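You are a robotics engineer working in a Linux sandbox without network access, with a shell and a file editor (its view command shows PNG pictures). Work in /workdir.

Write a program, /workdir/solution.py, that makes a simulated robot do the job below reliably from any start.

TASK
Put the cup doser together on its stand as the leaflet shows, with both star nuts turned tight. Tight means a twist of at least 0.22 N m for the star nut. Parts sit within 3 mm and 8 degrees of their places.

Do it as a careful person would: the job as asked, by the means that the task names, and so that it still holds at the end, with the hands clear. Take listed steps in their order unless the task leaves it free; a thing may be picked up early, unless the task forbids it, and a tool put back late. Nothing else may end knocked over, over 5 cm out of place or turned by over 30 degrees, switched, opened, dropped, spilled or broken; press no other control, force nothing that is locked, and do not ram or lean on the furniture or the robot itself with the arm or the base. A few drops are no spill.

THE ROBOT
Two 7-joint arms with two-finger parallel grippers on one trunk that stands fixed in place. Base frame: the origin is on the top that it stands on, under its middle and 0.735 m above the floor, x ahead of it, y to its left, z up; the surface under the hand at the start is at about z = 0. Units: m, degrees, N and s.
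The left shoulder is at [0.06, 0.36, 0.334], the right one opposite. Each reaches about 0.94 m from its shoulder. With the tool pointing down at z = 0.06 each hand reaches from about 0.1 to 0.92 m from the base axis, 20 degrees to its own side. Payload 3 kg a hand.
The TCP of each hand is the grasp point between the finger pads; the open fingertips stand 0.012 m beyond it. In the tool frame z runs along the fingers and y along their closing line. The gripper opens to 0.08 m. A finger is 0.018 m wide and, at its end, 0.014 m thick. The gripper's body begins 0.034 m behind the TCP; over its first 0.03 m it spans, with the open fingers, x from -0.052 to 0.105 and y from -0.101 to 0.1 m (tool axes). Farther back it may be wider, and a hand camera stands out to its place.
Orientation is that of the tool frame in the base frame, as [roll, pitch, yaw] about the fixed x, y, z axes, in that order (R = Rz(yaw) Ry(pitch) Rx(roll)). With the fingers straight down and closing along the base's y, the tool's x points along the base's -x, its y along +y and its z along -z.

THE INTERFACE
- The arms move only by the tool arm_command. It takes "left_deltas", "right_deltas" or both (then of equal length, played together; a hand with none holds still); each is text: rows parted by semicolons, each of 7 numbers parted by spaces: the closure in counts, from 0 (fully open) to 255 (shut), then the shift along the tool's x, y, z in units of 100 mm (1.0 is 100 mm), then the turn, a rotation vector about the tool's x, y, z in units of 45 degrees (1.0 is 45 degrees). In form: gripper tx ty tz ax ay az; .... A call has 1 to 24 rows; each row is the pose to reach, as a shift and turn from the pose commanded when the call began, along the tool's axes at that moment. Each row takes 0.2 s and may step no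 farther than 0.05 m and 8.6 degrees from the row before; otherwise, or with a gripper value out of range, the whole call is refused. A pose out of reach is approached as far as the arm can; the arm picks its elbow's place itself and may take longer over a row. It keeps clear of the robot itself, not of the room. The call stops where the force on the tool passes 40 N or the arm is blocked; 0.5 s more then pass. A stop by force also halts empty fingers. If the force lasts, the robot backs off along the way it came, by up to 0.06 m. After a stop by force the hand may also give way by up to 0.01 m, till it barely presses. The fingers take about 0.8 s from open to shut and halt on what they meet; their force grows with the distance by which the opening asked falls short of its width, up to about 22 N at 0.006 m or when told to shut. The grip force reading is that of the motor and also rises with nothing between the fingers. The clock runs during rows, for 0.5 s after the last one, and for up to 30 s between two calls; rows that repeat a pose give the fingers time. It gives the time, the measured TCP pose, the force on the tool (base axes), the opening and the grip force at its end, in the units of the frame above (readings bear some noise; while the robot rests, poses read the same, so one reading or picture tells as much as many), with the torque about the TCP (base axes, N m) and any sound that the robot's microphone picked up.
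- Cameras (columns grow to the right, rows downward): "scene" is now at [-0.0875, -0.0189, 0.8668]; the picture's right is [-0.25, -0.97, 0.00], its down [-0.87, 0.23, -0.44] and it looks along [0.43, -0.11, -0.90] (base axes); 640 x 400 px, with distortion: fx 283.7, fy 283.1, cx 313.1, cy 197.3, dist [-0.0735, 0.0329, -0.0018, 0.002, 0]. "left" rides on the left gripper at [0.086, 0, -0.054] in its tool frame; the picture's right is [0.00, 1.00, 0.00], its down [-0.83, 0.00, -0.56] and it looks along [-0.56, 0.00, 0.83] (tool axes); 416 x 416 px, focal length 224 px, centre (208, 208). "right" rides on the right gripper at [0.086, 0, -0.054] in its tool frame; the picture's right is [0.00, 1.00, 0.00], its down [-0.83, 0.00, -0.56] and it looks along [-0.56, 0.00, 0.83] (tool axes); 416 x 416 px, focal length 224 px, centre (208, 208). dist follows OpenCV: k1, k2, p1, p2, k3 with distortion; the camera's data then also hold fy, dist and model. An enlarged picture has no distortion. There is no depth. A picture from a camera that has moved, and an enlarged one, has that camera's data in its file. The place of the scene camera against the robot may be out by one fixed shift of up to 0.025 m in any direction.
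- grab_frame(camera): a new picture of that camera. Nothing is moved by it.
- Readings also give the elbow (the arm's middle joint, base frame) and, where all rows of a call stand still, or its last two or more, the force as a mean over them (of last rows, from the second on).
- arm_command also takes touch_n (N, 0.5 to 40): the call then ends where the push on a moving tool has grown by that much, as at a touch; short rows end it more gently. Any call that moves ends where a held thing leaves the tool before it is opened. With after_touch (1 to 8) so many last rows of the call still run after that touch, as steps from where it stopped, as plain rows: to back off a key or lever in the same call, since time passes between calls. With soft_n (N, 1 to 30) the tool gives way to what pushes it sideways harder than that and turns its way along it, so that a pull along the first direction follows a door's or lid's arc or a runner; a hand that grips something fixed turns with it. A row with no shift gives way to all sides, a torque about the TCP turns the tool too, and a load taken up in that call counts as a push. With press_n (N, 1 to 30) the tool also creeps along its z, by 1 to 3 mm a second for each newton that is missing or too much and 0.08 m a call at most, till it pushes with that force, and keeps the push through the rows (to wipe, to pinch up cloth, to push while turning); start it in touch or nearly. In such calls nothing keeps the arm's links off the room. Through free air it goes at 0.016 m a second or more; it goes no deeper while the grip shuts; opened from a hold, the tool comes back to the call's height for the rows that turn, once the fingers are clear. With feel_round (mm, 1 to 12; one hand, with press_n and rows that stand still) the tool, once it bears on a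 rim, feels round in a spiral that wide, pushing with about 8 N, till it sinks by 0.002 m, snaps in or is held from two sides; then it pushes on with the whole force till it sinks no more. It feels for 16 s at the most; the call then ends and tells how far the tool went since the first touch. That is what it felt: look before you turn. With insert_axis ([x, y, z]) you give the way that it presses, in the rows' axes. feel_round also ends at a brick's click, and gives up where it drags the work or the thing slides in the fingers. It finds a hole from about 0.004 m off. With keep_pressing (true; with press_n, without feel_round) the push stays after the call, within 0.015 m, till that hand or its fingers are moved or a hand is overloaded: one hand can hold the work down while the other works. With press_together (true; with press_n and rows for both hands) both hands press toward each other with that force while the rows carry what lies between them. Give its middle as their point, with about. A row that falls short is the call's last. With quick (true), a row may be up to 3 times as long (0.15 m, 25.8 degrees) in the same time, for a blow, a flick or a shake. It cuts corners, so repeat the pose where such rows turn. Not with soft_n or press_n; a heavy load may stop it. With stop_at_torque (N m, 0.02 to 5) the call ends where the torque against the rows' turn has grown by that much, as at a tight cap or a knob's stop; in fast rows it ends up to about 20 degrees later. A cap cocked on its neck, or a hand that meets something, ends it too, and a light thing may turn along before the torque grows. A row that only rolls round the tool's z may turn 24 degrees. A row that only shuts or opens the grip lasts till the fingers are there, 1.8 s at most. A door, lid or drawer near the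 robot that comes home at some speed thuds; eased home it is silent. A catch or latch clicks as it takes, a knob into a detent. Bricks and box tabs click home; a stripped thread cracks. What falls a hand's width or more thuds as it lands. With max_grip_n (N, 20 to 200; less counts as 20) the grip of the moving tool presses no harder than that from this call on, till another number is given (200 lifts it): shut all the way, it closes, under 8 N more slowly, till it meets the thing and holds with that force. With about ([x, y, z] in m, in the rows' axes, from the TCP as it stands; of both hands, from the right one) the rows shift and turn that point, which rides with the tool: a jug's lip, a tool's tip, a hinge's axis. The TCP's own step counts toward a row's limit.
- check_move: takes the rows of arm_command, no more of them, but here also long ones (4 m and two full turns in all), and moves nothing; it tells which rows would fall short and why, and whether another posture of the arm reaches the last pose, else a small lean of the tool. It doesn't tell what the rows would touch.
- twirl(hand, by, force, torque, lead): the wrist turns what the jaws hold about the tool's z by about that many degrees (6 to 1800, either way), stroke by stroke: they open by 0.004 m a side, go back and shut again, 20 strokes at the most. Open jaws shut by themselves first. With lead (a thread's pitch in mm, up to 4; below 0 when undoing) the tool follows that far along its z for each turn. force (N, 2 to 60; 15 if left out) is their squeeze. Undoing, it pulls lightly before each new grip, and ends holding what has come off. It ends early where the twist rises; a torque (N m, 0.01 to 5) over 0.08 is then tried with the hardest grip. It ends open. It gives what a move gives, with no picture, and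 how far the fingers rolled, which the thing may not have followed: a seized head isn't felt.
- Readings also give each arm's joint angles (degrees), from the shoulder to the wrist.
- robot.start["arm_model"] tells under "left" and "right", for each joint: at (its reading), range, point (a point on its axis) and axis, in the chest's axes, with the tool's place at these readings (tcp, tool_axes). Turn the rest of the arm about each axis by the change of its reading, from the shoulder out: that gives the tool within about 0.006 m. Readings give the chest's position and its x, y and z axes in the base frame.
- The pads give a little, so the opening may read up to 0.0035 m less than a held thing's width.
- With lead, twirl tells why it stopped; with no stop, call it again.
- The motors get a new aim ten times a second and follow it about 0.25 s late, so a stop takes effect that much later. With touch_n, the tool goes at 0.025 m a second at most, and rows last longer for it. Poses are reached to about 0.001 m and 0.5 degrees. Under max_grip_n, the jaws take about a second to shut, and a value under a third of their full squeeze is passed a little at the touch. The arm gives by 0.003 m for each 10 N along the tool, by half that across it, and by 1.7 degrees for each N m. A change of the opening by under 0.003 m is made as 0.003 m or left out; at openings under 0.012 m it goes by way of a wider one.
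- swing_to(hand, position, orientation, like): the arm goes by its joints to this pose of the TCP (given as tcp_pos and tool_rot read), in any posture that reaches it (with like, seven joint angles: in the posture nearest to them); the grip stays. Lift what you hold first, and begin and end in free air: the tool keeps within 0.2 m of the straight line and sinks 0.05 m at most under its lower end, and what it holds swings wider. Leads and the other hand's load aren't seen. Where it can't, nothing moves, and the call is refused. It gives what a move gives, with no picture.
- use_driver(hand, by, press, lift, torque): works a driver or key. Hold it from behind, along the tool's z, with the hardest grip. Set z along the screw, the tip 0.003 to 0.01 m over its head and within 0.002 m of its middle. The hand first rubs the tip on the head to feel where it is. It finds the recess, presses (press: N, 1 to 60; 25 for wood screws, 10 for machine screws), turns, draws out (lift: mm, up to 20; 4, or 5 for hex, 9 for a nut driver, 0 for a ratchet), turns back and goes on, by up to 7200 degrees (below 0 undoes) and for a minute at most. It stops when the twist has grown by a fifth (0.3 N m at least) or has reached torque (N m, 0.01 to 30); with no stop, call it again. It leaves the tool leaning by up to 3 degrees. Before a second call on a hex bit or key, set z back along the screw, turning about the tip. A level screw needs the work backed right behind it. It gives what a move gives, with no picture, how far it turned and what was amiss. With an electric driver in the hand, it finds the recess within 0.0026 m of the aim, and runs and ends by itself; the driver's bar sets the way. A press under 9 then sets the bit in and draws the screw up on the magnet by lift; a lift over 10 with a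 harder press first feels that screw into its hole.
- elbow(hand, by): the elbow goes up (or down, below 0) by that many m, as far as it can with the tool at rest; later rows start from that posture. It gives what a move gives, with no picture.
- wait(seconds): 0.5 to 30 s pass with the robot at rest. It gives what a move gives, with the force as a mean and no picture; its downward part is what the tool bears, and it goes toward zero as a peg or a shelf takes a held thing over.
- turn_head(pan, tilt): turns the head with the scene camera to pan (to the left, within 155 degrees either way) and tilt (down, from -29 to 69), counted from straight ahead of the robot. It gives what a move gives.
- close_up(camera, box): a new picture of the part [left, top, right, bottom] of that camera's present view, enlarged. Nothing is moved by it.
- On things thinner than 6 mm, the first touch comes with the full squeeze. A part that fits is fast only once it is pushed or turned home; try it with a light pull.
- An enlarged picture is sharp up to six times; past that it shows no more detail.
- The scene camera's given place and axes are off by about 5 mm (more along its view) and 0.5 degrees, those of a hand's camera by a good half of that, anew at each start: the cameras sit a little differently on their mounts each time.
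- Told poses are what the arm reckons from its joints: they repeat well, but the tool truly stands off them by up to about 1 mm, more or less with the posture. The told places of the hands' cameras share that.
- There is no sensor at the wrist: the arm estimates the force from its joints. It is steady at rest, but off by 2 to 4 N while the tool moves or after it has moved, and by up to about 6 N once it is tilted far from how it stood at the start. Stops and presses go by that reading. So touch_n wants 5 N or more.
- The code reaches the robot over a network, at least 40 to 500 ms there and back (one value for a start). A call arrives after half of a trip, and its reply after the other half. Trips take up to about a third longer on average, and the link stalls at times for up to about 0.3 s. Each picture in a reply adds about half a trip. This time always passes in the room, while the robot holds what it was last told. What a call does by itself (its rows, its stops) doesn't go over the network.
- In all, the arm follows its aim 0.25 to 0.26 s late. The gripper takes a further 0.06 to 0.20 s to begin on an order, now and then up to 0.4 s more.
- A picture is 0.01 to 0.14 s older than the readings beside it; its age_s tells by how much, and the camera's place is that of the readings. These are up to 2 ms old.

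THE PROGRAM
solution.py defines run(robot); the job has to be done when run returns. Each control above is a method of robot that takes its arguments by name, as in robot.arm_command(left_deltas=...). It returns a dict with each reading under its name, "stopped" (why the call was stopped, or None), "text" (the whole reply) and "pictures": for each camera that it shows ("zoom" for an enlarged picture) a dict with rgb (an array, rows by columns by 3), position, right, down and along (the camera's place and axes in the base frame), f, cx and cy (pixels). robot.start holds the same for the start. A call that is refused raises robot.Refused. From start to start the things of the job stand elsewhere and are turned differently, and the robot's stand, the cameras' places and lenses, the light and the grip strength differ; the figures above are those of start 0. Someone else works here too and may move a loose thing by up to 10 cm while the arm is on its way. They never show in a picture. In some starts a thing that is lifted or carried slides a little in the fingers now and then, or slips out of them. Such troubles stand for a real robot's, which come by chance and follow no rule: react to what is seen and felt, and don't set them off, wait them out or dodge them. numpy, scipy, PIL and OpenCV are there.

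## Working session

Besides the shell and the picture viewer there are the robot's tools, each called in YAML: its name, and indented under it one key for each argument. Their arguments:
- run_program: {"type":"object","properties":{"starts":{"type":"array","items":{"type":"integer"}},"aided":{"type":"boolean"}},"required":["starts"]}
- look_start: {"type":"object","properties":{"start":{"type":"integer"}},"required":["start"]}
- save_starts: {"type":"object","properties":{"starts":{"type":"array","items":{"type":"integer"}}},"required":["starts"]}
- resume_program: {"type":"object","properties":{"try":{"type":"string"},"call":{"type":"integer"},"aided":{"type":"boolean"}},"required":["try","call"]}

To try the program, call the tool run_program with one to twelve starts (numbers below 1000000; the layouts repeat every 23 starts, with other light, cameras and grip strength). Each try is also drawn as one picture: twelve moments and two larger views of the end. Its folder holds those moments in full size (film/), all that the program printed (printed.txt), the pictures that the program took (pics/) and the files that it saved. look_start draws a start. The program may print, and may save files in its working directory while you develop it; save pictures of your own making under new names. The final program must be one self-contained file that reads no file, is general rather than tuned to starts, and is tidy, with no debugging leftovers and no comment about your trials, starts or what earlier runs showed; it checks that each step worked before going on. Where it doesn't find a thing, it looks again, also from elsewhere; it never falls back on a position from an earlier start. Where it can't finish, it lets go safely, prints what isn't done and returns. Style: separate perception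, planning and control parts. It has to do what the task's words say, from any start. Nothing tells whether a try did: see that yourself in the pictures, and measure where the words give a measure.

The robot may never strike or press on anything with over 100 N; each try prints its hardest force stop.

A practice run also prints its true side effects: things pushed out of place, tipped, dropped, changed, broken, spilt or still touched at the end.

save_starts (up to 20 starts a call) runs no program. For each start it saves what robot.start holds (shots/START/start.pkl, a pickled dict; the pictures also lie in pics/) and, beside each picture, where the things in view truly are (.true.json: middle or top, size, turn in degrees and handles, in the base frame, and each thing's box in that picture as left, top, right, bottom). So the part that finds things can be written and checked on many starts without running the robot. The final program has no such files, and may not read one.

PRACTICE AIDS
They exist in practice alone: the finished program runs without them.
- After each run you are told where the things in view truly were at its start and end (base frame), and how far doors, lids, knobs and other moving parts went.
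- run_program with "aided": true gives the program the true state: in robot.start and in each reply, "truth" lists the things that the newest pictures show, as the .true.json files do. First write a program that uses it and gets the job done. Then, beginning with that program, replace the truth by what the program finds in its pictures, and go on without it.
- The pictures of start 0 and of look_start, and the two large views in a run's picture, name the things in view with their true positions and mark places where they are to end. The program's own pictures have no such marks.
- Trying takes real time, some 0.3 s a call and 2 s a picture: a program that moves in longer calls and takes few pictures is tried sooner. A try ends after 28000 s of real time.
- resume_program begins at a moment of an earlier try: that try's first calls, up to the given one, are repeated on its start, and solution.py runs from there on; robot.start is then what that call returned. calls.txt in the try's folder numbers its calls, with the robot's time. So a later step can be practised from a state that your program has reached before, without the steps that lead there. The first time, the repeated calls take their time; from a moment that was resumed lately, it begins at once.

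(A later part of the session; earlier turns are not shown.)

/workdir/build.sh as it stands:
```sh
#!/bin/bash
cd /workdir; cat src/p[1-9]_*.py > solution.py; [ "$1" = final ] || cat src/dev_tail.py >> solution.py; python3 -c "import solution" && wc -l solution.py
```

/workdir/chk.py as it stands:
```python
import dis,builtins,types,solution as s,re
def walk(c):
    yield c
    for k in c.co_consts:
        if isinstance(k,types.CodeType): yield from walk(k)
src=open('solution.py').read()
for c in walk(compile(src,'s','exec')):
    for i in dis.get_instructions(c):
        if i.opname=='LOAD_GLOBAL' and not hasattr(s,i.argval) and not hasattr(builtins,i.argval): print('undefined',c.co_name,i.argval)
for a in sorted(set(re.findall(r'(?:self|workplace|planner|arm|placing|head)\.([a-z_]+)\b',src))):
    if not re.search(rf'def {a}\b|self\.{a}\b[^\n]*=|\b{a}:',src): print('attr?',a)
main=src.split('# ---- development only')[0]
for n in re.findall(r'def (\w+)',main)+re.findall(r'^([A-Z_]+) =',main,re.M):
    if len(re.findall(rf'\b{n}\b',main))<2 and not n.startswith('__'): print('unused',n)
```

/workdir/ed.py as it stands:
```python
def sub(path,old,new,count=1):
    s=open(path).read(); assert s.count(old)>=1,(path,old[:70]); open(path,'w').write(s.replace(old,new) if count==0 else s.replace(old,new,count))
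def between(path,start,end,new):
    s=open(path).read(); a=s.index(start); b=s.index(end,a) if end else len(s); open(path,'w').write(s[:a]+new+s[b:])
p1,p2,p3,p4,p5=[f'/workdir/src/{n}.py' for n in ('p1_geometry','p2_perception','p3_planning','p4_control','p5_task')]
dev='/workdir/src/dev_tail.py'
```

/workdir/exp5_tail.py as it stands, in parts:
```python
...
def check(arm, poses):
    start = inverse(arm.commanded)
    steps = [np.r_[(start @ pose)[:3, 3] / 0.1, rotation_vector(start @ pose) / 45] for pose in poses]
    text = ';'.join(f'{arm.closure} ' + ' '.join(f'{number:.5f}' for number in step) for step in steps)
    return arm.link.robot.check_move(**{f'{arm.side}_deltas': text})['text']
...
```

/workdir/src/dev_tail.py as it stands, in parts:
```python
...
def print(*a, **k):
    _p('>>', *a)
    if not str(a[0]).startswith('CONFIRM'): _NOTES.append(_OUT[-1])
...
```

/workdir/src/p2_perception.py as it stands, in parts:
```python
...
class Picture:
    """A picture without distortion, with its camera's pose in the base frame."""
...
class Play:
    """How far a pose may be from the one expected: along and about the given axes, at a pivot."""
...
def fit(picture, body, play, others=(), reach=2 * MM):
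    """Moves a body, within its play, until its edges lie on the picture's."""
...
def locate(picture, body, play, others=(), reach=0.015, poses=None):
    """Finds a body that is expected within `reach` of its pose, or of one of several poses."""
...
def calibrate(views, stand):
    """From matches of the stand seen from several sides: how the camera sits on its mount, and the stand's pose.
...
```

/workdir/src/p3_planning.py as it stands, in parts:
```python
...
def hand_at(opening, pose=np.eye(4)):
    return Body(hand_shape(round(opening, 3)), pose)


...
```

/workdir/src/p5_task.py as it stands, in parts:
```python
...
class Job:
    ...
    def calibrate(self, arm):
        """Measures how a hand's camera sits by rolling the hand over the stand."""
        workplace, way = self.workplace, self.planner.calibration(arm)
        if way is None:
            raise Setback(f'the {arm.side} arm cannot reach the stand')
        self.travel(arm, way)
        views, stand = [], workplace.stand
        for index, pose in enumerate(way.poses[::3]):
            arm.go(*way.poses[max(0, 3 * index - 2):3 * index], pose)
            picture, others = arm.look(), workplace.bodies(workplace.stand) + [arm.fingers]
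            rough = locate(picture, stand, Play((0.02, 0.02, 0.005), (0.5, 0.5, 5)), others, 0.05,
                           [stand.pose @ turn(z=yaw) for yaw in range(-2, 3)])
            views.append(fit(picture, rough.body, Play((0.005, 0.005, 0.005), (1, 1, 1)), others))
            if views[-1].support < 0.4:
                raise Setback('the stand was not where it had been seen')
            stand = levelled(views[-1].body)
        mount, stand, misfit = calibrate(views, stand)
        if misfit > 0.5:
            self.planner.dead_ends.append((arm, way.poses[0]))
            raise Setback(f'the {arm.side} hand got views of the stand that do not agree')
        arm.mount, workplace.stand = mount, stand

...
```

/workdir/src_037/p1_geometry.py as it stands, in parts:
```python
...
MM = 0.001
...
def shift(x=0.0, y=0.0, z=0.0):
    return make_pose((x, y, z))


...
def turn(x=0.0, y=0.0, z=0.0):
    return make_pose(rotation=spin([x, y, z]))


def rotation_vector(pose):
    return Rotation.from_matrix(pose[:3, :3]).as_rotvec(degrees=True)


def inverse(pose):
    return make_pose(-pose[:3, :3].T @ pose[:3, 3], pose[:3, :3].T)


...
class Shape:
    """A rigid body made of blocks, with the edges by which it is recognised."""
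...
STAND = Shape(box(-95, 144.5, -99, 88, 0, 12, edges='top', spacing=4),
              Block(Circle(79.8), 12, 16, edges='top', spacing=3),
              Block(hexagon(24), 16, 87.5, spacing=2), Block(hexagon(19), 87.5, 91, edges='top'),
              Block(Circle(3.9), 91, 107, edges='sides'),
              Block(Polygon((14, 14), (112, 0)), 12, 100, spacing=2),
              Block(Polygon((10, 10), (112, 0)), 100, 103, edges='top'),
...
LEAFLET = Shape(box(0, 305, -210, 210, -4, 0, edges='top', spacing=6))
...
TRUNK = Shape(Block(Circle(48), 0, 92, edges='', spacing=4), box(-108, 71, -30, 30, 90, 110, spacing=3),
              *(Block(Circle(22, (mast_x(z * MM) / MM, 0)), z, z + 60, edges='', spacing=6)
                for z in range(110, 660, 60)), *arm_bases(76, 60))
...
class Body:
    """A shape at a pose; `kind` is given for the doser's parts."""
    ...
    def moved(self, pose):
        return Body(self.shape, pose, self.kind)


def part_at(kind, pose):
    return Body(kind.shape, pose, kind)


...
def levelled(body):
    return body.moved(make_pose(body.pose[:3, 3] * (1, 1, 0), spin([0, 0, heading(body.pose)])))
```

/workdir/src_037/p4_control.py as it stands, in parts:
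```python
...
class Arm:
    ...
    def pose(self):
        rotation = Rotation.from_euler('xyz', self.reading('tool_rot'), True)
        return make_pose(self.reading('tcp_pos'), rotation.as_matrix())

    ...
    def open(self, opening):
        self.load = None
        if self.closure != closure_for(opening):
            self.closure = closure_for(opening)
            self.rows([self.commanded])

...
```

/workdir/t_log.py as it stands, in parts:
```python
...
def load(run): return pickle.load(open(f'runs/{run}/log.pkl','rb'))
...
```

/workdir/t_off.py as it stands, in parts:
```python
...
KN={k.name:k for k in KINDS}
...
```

```bash
cd /workdir && grep -n "class Play" -A32 src/p2_perception.py; grep -n "^def fit" -A45 src/p2_perception.py;  grep -n "^def locate" -A28 src/p2_perception.py; grep -h calibrated runs/03[0579]*/dev.txt | sed 's/.*calibrated \[//; s/\].*//' | awk '{print $3}' | sort -n | (head -5; echo; tail -5) | tr '\n' ' '
```

```text
185:class Play:
186-    """How far a pose may be from the one expected: along and about the given axes, at a pivot."""
187-    along: tuple
188-    about: tuple
189-    axes: np.ndarray = None
190-    pivot: np.ndarray = None
191-
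192-    def of(self, body):
193-        """This play for a body. A nut that lies on its side may also have rolled."""
194-        if self.axes is None and body.kind is NUT and lying(body.pose):
195-            return Play(self.along, (20, *self.about[1:]), spin([0, 0, bearing(body.pose)]))
196-        return self
197-
198-
199-def fit(picture, body, play, others=(), reach=2 * MM):
200-    """Moves a body, within its play, until its edges lie on the picture's."""
201-    expected, play = body.pose, play.of(body)
202-    axes = np.eye(3) if play.axes is None else play.axes
203-    pivot = apply(inverse(expected), apply(expected, body.shape.middle) if play.pivot is None else play.pivot)
204-    # The last unknown is the model's scale, as blur makes outlines look a little larger or smaller.
205-    stiffness = 1 / np.r_[play.along, play.about, 0.1 * MM / body.shape.radius] ** 2
206-    pixel = picture.pixel_size(body.middle)
207-    tolerance, noise = max(0.9, 0.35 * MM / pixel), max(1.0, 0.4 * MM / pixel)
208-    pose, scale, support, shown = body.pose, 0.0, 0.0, 0.0
209-    for width in (max(2.5, reach / pixel), max(2.5, reach / pixel / 2), max(2, 2 * tolerance)):
210-        points, directions, shown = picture.edges(body.moved(pose), others)
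211-        if len(points) < 12:
212-            return Match(picture, body.moved(pose), 0.0, 0.0)
213-        local, normals = apply(inverse(pose), points) - pivot, picture.normals(points, directions)
214-        origin = picture.project(apply(pose, pivot + local * (1 + scale)))
215-        offsets, strengths = edge_offsets(picture, origin, normals, width)
216-        for window in np.geomspace(width, max(tolerance, width / 3), 4):
217-            centre = apply(pose, pivot)
199:def fit(picture, body, play, others=(), reach=2 * MM):
200-    """Moves a body, within its play, until its edges lie on the picture's."""
201-    expected, play = body.pose, play.of(body)
202-    axes = np.eye(3) if play.axes is None else play.axes
203-    pivot = apply(inverse(expected), apply(expected, body.shape.middle) if play.pivot is None else play.pivot)
204-    # The last unknown is the model's scale, as blur makes outlines look a little larger or smaller.
205-    stiffness = 1 / np.r_[play.along, play.about, 0.1 * MM / body.shape.radius] ** 2
206-    pixel = picture.pixel_size(body.middle)
207-    tolerance, noise = max(0.9, 0.35 * MM / pixel), max(1.0, 0.4 * MM / pixel)
208-    pose, scale, support, shown = body.pose, 0.0, 0.0, 0.0
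209-    for width in (max(2.5, reach / pixel), max(2.5, reach / pixel / 2), max(2, 2 * tolerance)):
210-        points, directions, shown = picture.edges(body.moved(pose), others)
211-        if len(points) < 12:
212-            return Match(picture, body.moved(pose), 0.0, 0.0)
213-        local, normals = apply(inverse(pose), points) - pivot, picture.normals(points, directions)
214-        origin = picture.project(apply(pose, pivot + local * (1 + scale)))
215-        offsets, strengths = edge_offsets(picture, origin, normals, width)
216-        for window in np.geomspace(width, max(tolerance, width / 3), 4):
217-            centre = apply(pose, pivot)
218-            arms = local @ pose[:3, :3].T * (1 + scale)
219-            pixels = picture.project(centre + arms)
220-            gaps = offsets - ((pixels - origin) * normals).sum(1)[:, None]
221-            weights = strengths / (1 + (gaps / window) ** 2) ** 2
222-            nearest = np.arange(len(gaps)), weights.argmax(1)
223-            gaps, weights = gaps[nearest], weights[nearest]
224-            depth = (centre + arms - picture.eye) @ picture.pose[:3, 2]
225-            gradient = (np.c_[picture.focal * normals, -((pixels - picture.centre) * normals).sum(1)]
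226-                        @ picture.pose[:3, :3].T / depth[:, None])
227-            jacobian = np.c_[gradient @ axes, np.radians(np.cross(arms, gradient)) @ axes, (gradient * arms).sum(1)]
228-            error = np.r_[(centre - apply(expected, pivot)) @ axes, rotation_vector(pose @ inverse(expected)) @ axes,
229-                          scale]
230-            weighted = jacobian.T * weights / noise ** 2
231-            step = np.linalg.solve(weighted @ jacobian + np.diag(stiffness), weighted @ gaps - stiffness * error)
232-            pose = make_pose(centre + axes @ step[:3], spin(axes @ step[3:6])) @ shift(*-centre) @ pose
233-            scale += step[6]
234-        moved = jacobian @ step + ((pixels - origin) * normals).sum(1)
235-        support = (strengths * np.exp(-0.5 * ((offsets - moved[:, None]) / tolerance) ** 2)).max(1).mean()
236-    return Match(picture, body.moved(pose), support, shown)
237-
238-
239-def sweep(picture, body, reach, others=()):
240-    """Slides a body's edges over the picture by up to `reach` pixels; gives the score of each shift."""
241-    points, directions, _ = picture.edges(body, others)
242-    scores = np.zeros((2 * reach + 1,) * 2, np.float32)
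243-    if len(points) < 12:
244-        return scores
363:def locate(picture, body, play, others=(), reach=0.015, poses=None):
364-    """Finds a body that is expected within `reach` of its pose, or of one of several poses."""
365-    coarse = picture.reduced(body.middle, 0.6 * MM)
366-    pixels = int(reach / coarse.pixel_size(body.middle)) + 1
367-    shifts = [pair for pose in poses or [body.pose]
368-              for pair in best_shifts(coarse, body.moved(pose), pixels, 0.1, others)]
369-    starts = [body] + [start for _, start in sorted(shifts, key=lambda pair: -pair[0])[:12 if poses else 3]
370-                       if not close(start.pose, body.pose, 1.5 * MM, 0.5)]
371-    return max((fit(picture, start, play, others) for start in starts), key=lambda match: match.support)
372-
373-
374-def find_stand(overview):
375-    """Finds the stand by its round pad, then by the whole of it."""
376-    pads = best_apart(search(overview, Kind('pad', Shape(STAND.blocks[1]), 'pale', 0.4), [np.eye(4)]))
377-    matches = []
378-    for pad in pads[:6]:
379-        turned = [Body(STAND, shift(*pad.body.pose[:3, 3]) @ turn(z=angle)) for angle in range(0, 360, 3)]
380-        best = max(turned, key=lambda body: sweep(overview, body, 1).max())
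381-        matches.append(fit(overview, best, Play((0.02, 0.02, 0.01), (0.3, 0.3, 20))))
382-    return max((match for match in matches if match.support > 0.45), key=lambda match: match.support, default=None)
383-
384-
385-def find_sides(overview, stand):
386-    """Where the table's top ends, to the right and to the left of the stand."""
387-    sides = []
388-    for sign in (-1, 1):
389-        ys = stand.pose[1, 3] + sign * np.arange(0.35, 1.0, 0.005)
390-        grid = np.stack(np.broadcast_arrays(np.arange(0.15, 0.7, 0.01), ys[:, None], 0), -1)
391-        beyond = sample(overview.masks['green'], overview.project(grid)).mean(1) < 0.15
-7.9802 -7.3644 -7.1399 -7.0886 -6.979  
```

```bash
cd /workdir && cat > t21.py <<'E'
exec(open('/workdir/t_off.py').read())
def lp(L,i): d=L['pics'][i]; return Picture(cv2.imdecode(d['jpg'],1),d['pose'],d['focal'],d['centre'])
def other(n,p): return Body(LEAFLET,p) if n=='leaflet' else Body(TRUNK,p) if n=='trunk' else Body(Shape(*hand_at(n[1]).shape.blocks[:7]),p) if isinstance(n,tuple) else part_at(KN[n],p)
V={'A':(0.005,[(0,y) for y in range(-2,3)]),'B':(0.012,[(0,y) for y in range(-2,3)]),'C':(0.01,[(z,y) for z in (-7,0,7) for y in (-1.5,0,1.5)])}
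files=sorted(glob.glob('runs/03[79]*/log.pkl'))[int(sys.argv[1])::2]
for f in files:
    L=pickle.load(open(f,'rb'))
    fs=[r for r in L['fits'] if r['caller']=='calibrate' and r['how']=='locate']
    for k in range(0,len(fs)-2,3):
        out=[]
        for name,(zp,starts) in V.items():
            stand=Body(STAND,fs[k]['start']); views=[]; t=time.process_time()
            for r in fs[k:k+3]:
                picture=lp(L,r['pic']); others=[other(*o) for o in r['others']]
                rough=locate(picture,stand,Play((0.02,0.02,zp),(0.5,0.5,5)),others,0.05,[stand.pose@shift(z=z*MM)@turn(z=y) for z,y in starts])
                views.append(fit(picture,rough.body,Play((0.005,0.005,0.005),(1,1,1)),others)); stand=levelled(views[-1].body)
            m,s,e=calibrate(views,stand); out.append(f'{name} {e:.2f} sup {min(v.support for v in views):.2f} z{m[2,3]*1000:5.1f} {time.process_time()-t:.0f}s')
        print(f[5:8]+f[14:-8],k,' | '.join(out),flush=True)
E
(timeout 560 python3 t21.py 0 > a.txt 2>&1 &) ; timeout 560 python3 t21.py 1 > b.txt 2>&1; sleep 8; sort a.txt b.txt | cut -c1-140
```

```text
037305 0 A 0.17 sup 0.65 z -0.7 2s | B 0.17 sup 0.65 z -0.7 1s | C 0.17 sup 0.65 z -0.7 1s
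037305 3 A 0.11 sup 0.66 z -7.0 2s | B 0.11 sup 0.66 z -7.0 2s | C 0.11 sup 0.66 z -7.0 2s
037306 0 A 0.11 sup 0.67 z -1.9 2s | B 0.11 sup 0.66 z -1.9 2s | C 0.11 sup 0.67 z -1.9 1s
037306 3 A 0.10 sup 0.64 z -4.3 2s | B 0.10 sup 0.64 z -4.3 2s | C 0.10 sup 0.64 z -4.3 2s
037313 0 A 0.17 sup 0.68 z -3.7 1s | B 0.17 sup 0.68 z -3.7 1s | C 0.17 sup 0.68 z -3.7 1s
037313 3 A 0.09 sup 0.66 z -8.0 2s | B 0.09 sup 0.66 z -8.0 2s | C 0.09 sup 0.66 z -8.0 2s
037322 0 A 0.13 sup 0.71 z -2.9 1s | B 0.13 sup 0.71 z -2.9 1s | C 0.13 sup 0.71 z -2.9 1s
037322 3 A 0.08 sup 0.67 z -6.2 2s | B 0.08 sup 0.67 z -6.2 2s | C 0.08 sup 0.67 z -6.2 2s
037324 0 A 0.17 sup 0.60 z  2.0 1s | B 0.17 sup 0.60 z  2.0 1s | C 0.17 sup 0.60 z  2.0 1s
037324 3 A 0.11 sup 0.69 z -3.1 2s | B 0.11 sup 0.69 z -3.1 2s | C 0.11 sup 0.69 z -3.1 2s
037325 0 A 0.11 sup 0.66 z -5.4 1s | B 0.11 sup 0.66 z -5.4 1s | C 0.11 sup 0.66 z -5.4 1s
037325 3 A 0.08 sup 0.62 z -4.9 2s | B 0.08 sup 0.62 z -4.9 2s | C 0.08 sup 0.62 z -4.9 2s
037326 0 A 0.08 sup 0.69 z -2.8 1s | B 0.08 sup 0.69 z -2.8 1s | C 0.08 sup 0.69 z -2.8 1s
037326 3 A 0.13 sup 0.67 z -2.9 2s | B 0.13 sup 0.67 z -2.9 2s | C 0.13 sup 0.67 z -2.9 2s
037327 0 A 0.13 sup 0.70 z  0.2 1s | B 0.13 sup 0.70 z  0.2 1s | C 0.13 sup 0.70 z  0.2 1s
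037327 3 A 0.15 sup 0.64 z -5.4 2s | B 0.15 sup 0.64 z -5.4 2s | C 0.16 sup 0.64 z -5.4 2s
037328 0 A 0.10 sup 0.72 z -5.1 1s | B 0.10 sup 0.72 z -5.1 1s | C 0.10 sup 0.72 z -5.1 1s
037328 3 A 0.13 sup 0.60 z -5.1 2s | B 0.13 sup 0.60 z -5.1 2s | C 0.13 sup 0.60 z -5.1 2s
037329 0 A 0.10 sup 0.72 z -5.0 1s | B 0.10 sup 0.73 z -5.0 1s | C 0.10 sup 0.73 z -5.0 1s
037329 3 A 0.13 sup 0.62 z -1.4 2s | B 0.13 sup 0.62 z -1.4 2s | C 0.13 sup 0.62 z -1.4 2s
037330 0 A 0.08 sup 0.69 z -1.9 1s | B 0.08 sup 0.69 z -1.9 1s | C 0.08 sup 0.70 z -1.9 1s
037330 3 A 1.08 sup 0.45 z  5.9 2s | B 0.93 sup 0.47 z  7.8 2s | C 0.74 sup 0.49 z  9.5 2s
037331 0 A 0.08 sup 0.64 z  1.6 1s | B 0.08 sup 0.64 z  1.6 1s | C 0.08 sup 0.64 z  1.6 1s
037331 3 A 0.06 sup 0.71 z -5.8 2s | B 0.06 sup 0.71 z -5.8 2s | C 0.06 sup 0.71 z -5.8 2s
039329 0 A 0.15 sup 0.74 z -5.0 1s | B 0.14 sup 0.74 z -5.0 1s | C 0.14 sup 0.74 z -5.0 1s
039329 3 A 0.12 sup 0.64 z -1.6 1s | B 0.12 sup 0.64 z -1.6 1s | C 0.12 sup 0.64 z -1.6 1s
039330 0 A 0.11 sup 0.71 z -1.9 1s | B 0.11 sup 0.71 z -1.9 1s | C 0.11 sup 0.71 z -1.9 1s
039330 3 A 0.83 sup 0.52 z  9.3 1s | B 0.83 sup 0.52 z  9.3 1s | C 0.63 sup 0.62 z 11.3 1s
039330 6 A 0.12 sup 0.64 z 10.5 1s | B 0.12 sup 0.64 z 10.5 1s | C 0.12 sup 0.64 z 10.5 1s
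039332 0 A 0.12 sup 0.60 z -0.9 1s | B 0.12 sup 0.60 z -0.8 1s | C 0.13 sup 0.60 z -0.9 1s
039332 3 A 0.09 sup 0.62 z -3.3 1s | B 0.09 sup 0.62 z -3.2 1s | C 0.09 sup 0.62 z -3.2 1s
039333 0 A 0.10 sup 0.70 z  2.9 1s | B 0.10 sup 0.70 z  2.9 1s | C 0.10 sup 0.70 z  2.9 1s
039333 3 A 0.06 sup 0.69 z -0.3 1s | B 0.06 sup 0.70 z -0.3 1s | C 0.06 sup 0.69 z -0.3 1s
039334 0 A 0.12 sup 0.67 z -0.0 1s | B 0.12 sup 0.67 z -0.0 1s | C 0.12 sup 0.67 z -0.0 1s
039334 3 A 0.15 sup 0.67 z -4.3 1s | B 0.15 sup 0.67 z -4.3 1s | C 0.15 sup 0.67 z -4.3 1s
039335 0 A 0.10 sup 0.69 z -2.7 1s | B 0.11 sup 0.69 z -2.7 1s | C 0.10 sup 0.69 z -2.7 1s
039335 3 A 0.12 sup 0.61 z -0.8 1s | B 0.12 sup 0.61 z -0.8 1s | C 0.12 sup 0.61 z -0.8 1s
039336 0 A 0.09 sup 0.66 z -2.1 1s | B 0.09 sup 0.66 z -2.1 1s | C 0.09 sup 0.66 z -2.1 1s
039336 3 A 0.16 sup 0.59 z  2.4 1s | B 0.16 sup 0.59 z  2.4 1s | C 0.16 sup 0.59 z  2.4 1s
039337 0 A 0.14 sup 0.76 z -0.3 1s | B 0.14 sup 0.76 z -0.3 1s | C 0.14 sup 0.76 z -0.3 1s
039337 3 A 0.16 sup 0.65 z -2.0 1s | B 0.16 sup 0.65 z -2.0 1s | C 0.16 sup 0.65 z -2.0 1s
039338 0 A 0.11 sup 0.67 z -5.9 1s | B 0.11 sup 0.66 z -5.9 1s | C 0.11 sup 0.66 z -5.9 1s
039338 3 A 0.11 sup 0.64 z -4.8 1s | B 0.11 sup 0.64 z -4.8 1s | C 0.11 sup 0.63 z -4.8 1s
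039339 0 A 0.10 sup 0.65 z  4.6 1s | B 0.10 sup 0.65 z  4.6 1s | C 0.10 sup 0.65 z  4.6 1s
039339 3 A 0.09 sup 0.63 z -5.9 1s | B 0.09 sup 0.63 z -5.9 1s | C 0.09 sup 0.63 z -5.9 1s
039340 0 A 0.07 sup 0.65 z -0.8 1s | B 0.07 sup 0.65 z -0.8 1s | C 0.07 sup 0.65 z -0.8 1s
039340 3 A 0.09 sup 0.59 z  0.6 1s | B 0.09 sup 0.59 z  0.6 1s | C 0.09 sup 0.59 z  0.6 1s
039341 0 A 0.09 sup 0.68 z -5.9 1s | B 0.09 sup 0.68 z -5.9 1s | C 0.09 sup 0.68 z -5.9 1s
039341 3 A 0.10 sup 0.68 z -5.7 1s | B 0.10 sup 0.68 z -5.7 1s | C 0.10 sup 0.68 z -5.7 1s
```

```bash
cd /workdir && cat t_log.py | head -30; python3 t_log.py 039_start330 v.png 4 5 6 8
```

```text
"""usage: t_log.py RUN out.png pic... : draws logged fits on logged pictures"""
import sys,pickle
exec(open('t_det.py').read().split("if __name__")[0])
KN={k.name:k for k in KINDS}
def body_of(name,pose):
    if isinstance(name,tuple): return Body(Shape(*hand_shape(round(name[1],3)).blocks[:7]),pose)
    if name in KN: return part_at(KN[name],pose)
    return Body({'stand':STAND,'leaflet':LEAFLET,'trunk':TRUNK}[name],pose)
def load(run): return pickle.load(open(f'runs/{run}/log.pkl','rb'))
def pic_of(L,i):
    p=L['pics'][i]; return Picture(cv2.imdecode(p['jpg'],1),p['pose'],p['focal'],p['centre'])
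if __name__=='__main__':
    L=load(sys.argv[1]); ims=[]
    for a in sys.argv[3:]:
        raw=a.endswith('r'); i=int(a.rstrip('r')); pic=pic_of(L,i); im=pic.rgb.copy()
        last={}
        for f in L['fits']:
            if f['pic']==i: last[(str(f['name']),tuple(f['start'][:3,3].round(2)))]=f
        if not raw:
          for f in last.values():
            P,_,_=pic.edges(body_of(f['name'],f['pose']),[body_of(*o) for o in f['others']])
            for u in pic.project(P): cv2.circle(im,tuple((u*8).astype(int)),6,(255,0,255),-1,cv2.LINE_AA,3)
        cv2.putText(im,a,(5,20),0,0.7,(255,255,0),2)
        ims.append(im)
    cols=min(len(ims),2 if len(ims)<=4 else 3); w=max(i.shape[1] for i in ims)
    grid(sys.argv[2],ims,cols,min(1,1700/(cols*w)))
```

View /workdir/v.png

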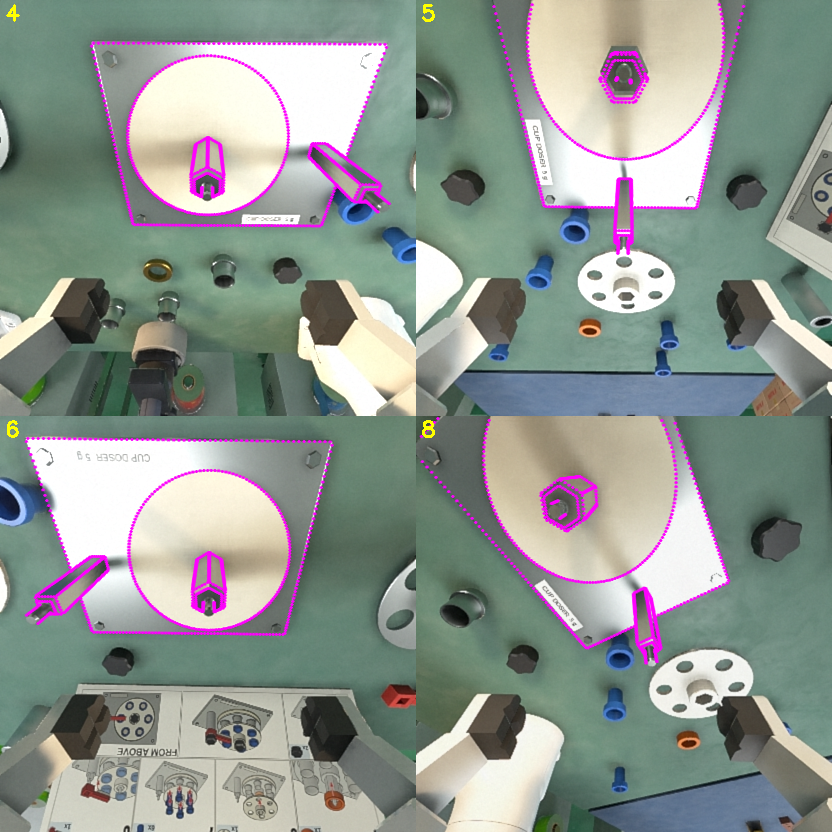

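```bash
cd /workdir && cat > t22.py <<'E'
exec(open('/workdir/t21.py').read().split("V={")[0])
for f in ['runs/037_start330/log.pkl','runs/039_start330/log.pkl','runs/039_start336/log.pkl']:
    L=pickle.load(open(f,'rb'))
    fs=[r for r in L['fits'] if r['caller']=='calibrate' and r['how']=='locate']
    for k in range(3,len(fs)-2,3):
        stand=Body(STAND,fs[k]['start']); views=[]; O=[]
        for r in fs[k:k+3]:
            picture=lp(L,r['pic']); others=[other(*o) for o in r['others']]; O.append(others)
            rough=locate(picture,stand,Play((0.02,0.02,0.005),(0.5,0.5,5)),others,0.05,[stand.pose@turn(z=y) for y in range(-2,3)])
            views.append(fit(picture,rough.body,Play((0.005,0.005,0.005),(1,1,1)),others)); stand=levelled(views[-1].body)
        for n in range(4):
            m,stand,e=calibrate(views,stand); print(f[5:17],k,n,f'{e:.2f}',m[:3,3]*1000,rotation_vector(m),[round(float(v.support),2) for v in views])
            views=[max(v,fit(v.picture,stand.moved(inverse(v.picture.pose@m@inverse(v.picture.pose))@stand.pose),Play((0.005,0.005,0.005),(1,1,1)),o,reach=4*MM),key=lambda v:v.support) for v,o in zip(views,O)]
E
python3 t22.py
```

```text
037_start330 3 0 1.08 [ 3.236 -3.047  5.91 ] [-1.193 -0.825  0.284] [0.47, 0.48, 0.45]
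037_start330 3 1 0.67 [2.8   0.377 9.652] [-0.246 -0.665  0.07 ] [0.57, 0.48, 0.6]
037_start330 3 2 0.67 [2.779 0.374 9.66 ] [-0.247 -0.658  0.066] [0.57, 0.48, 0.6]
037_start330 3 3 0.68 [2.788 0.398 9.681] [-0.238 -0.66   0.064] [0.57, 0.48, 0.6]
039_start330 3 0 0.83 [ 1.731 -0.438  9.258] [-0.435 -0.303 -0.239] [0.71, 0.52, 0.75]
039_start330 3 1 0.14 [ 1.389  2.384 10.631] [ 0.238 -0.203 -0.279] [0.71, 0.72, 0.75]
039_start330 3 2 0.14 [ 1.392  2.391 10.63 ] [ 0.239 -0.204 -0.277] [0.71, 0.72, 0.75]
039_start330 3 3 0.14 [ 1.392  2.391 10.63 ] [ 0.239 -0.204 -0.277] [0.71, 0.72, 0.75]
039_start330 6 0 0.12 [ 1.488  2.16  10.542] [ 0.147 -0.232 -0.27 ] [0.7, 0.64, 0.76]
039_start330 6 1 0.12 [ 1.485  2.159 10.543] [ 0.147 -0.231 -0.269] [0.7, 0.64, 0.76]
039_start330 6 2 0.12 [ 1.486  2.159 10.546] [ 0.147 -0.231 -0.27 ] [0.7, 0.64, 0.76]
039_start330 6 3 0.12 [ 1.486  2.159 10.546] [ 0.147 -0.231 -0.27 ] [0.7, 0.64, 0.76]
039_start336 3 0 0.16 [0.161 2.635 2.392] [ 0.299 -0.372  0.033] [0.67, 0.59, 0.65]
039_start336 3 1 0.16 [0.159 2.626 2.389] [ 0.296 -0.372  0.033] [0.67, 0.59, 0.65]
039_start336 3 2 0.16 [0.165 2.629 2.389] [ 0.297 -0.373  0.033] [0.67, 0.59, 0.65]
039_start336 3 3 0.16 [0.162 2.631 2.389] [ 0.297 -0.373  0.033] [0.67, 0.59, 0.65]
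```

```bash
cd /workdir && python3 - <<'E'
exec(open('ed.py').read())
sub(p5,"if misfit > 0.5:","if misfit > 0.35:")
E
rm -rf src_039; cp -r src src_039; ./build.sh && python3 chk.py
```

```text
2626 solution.py
```

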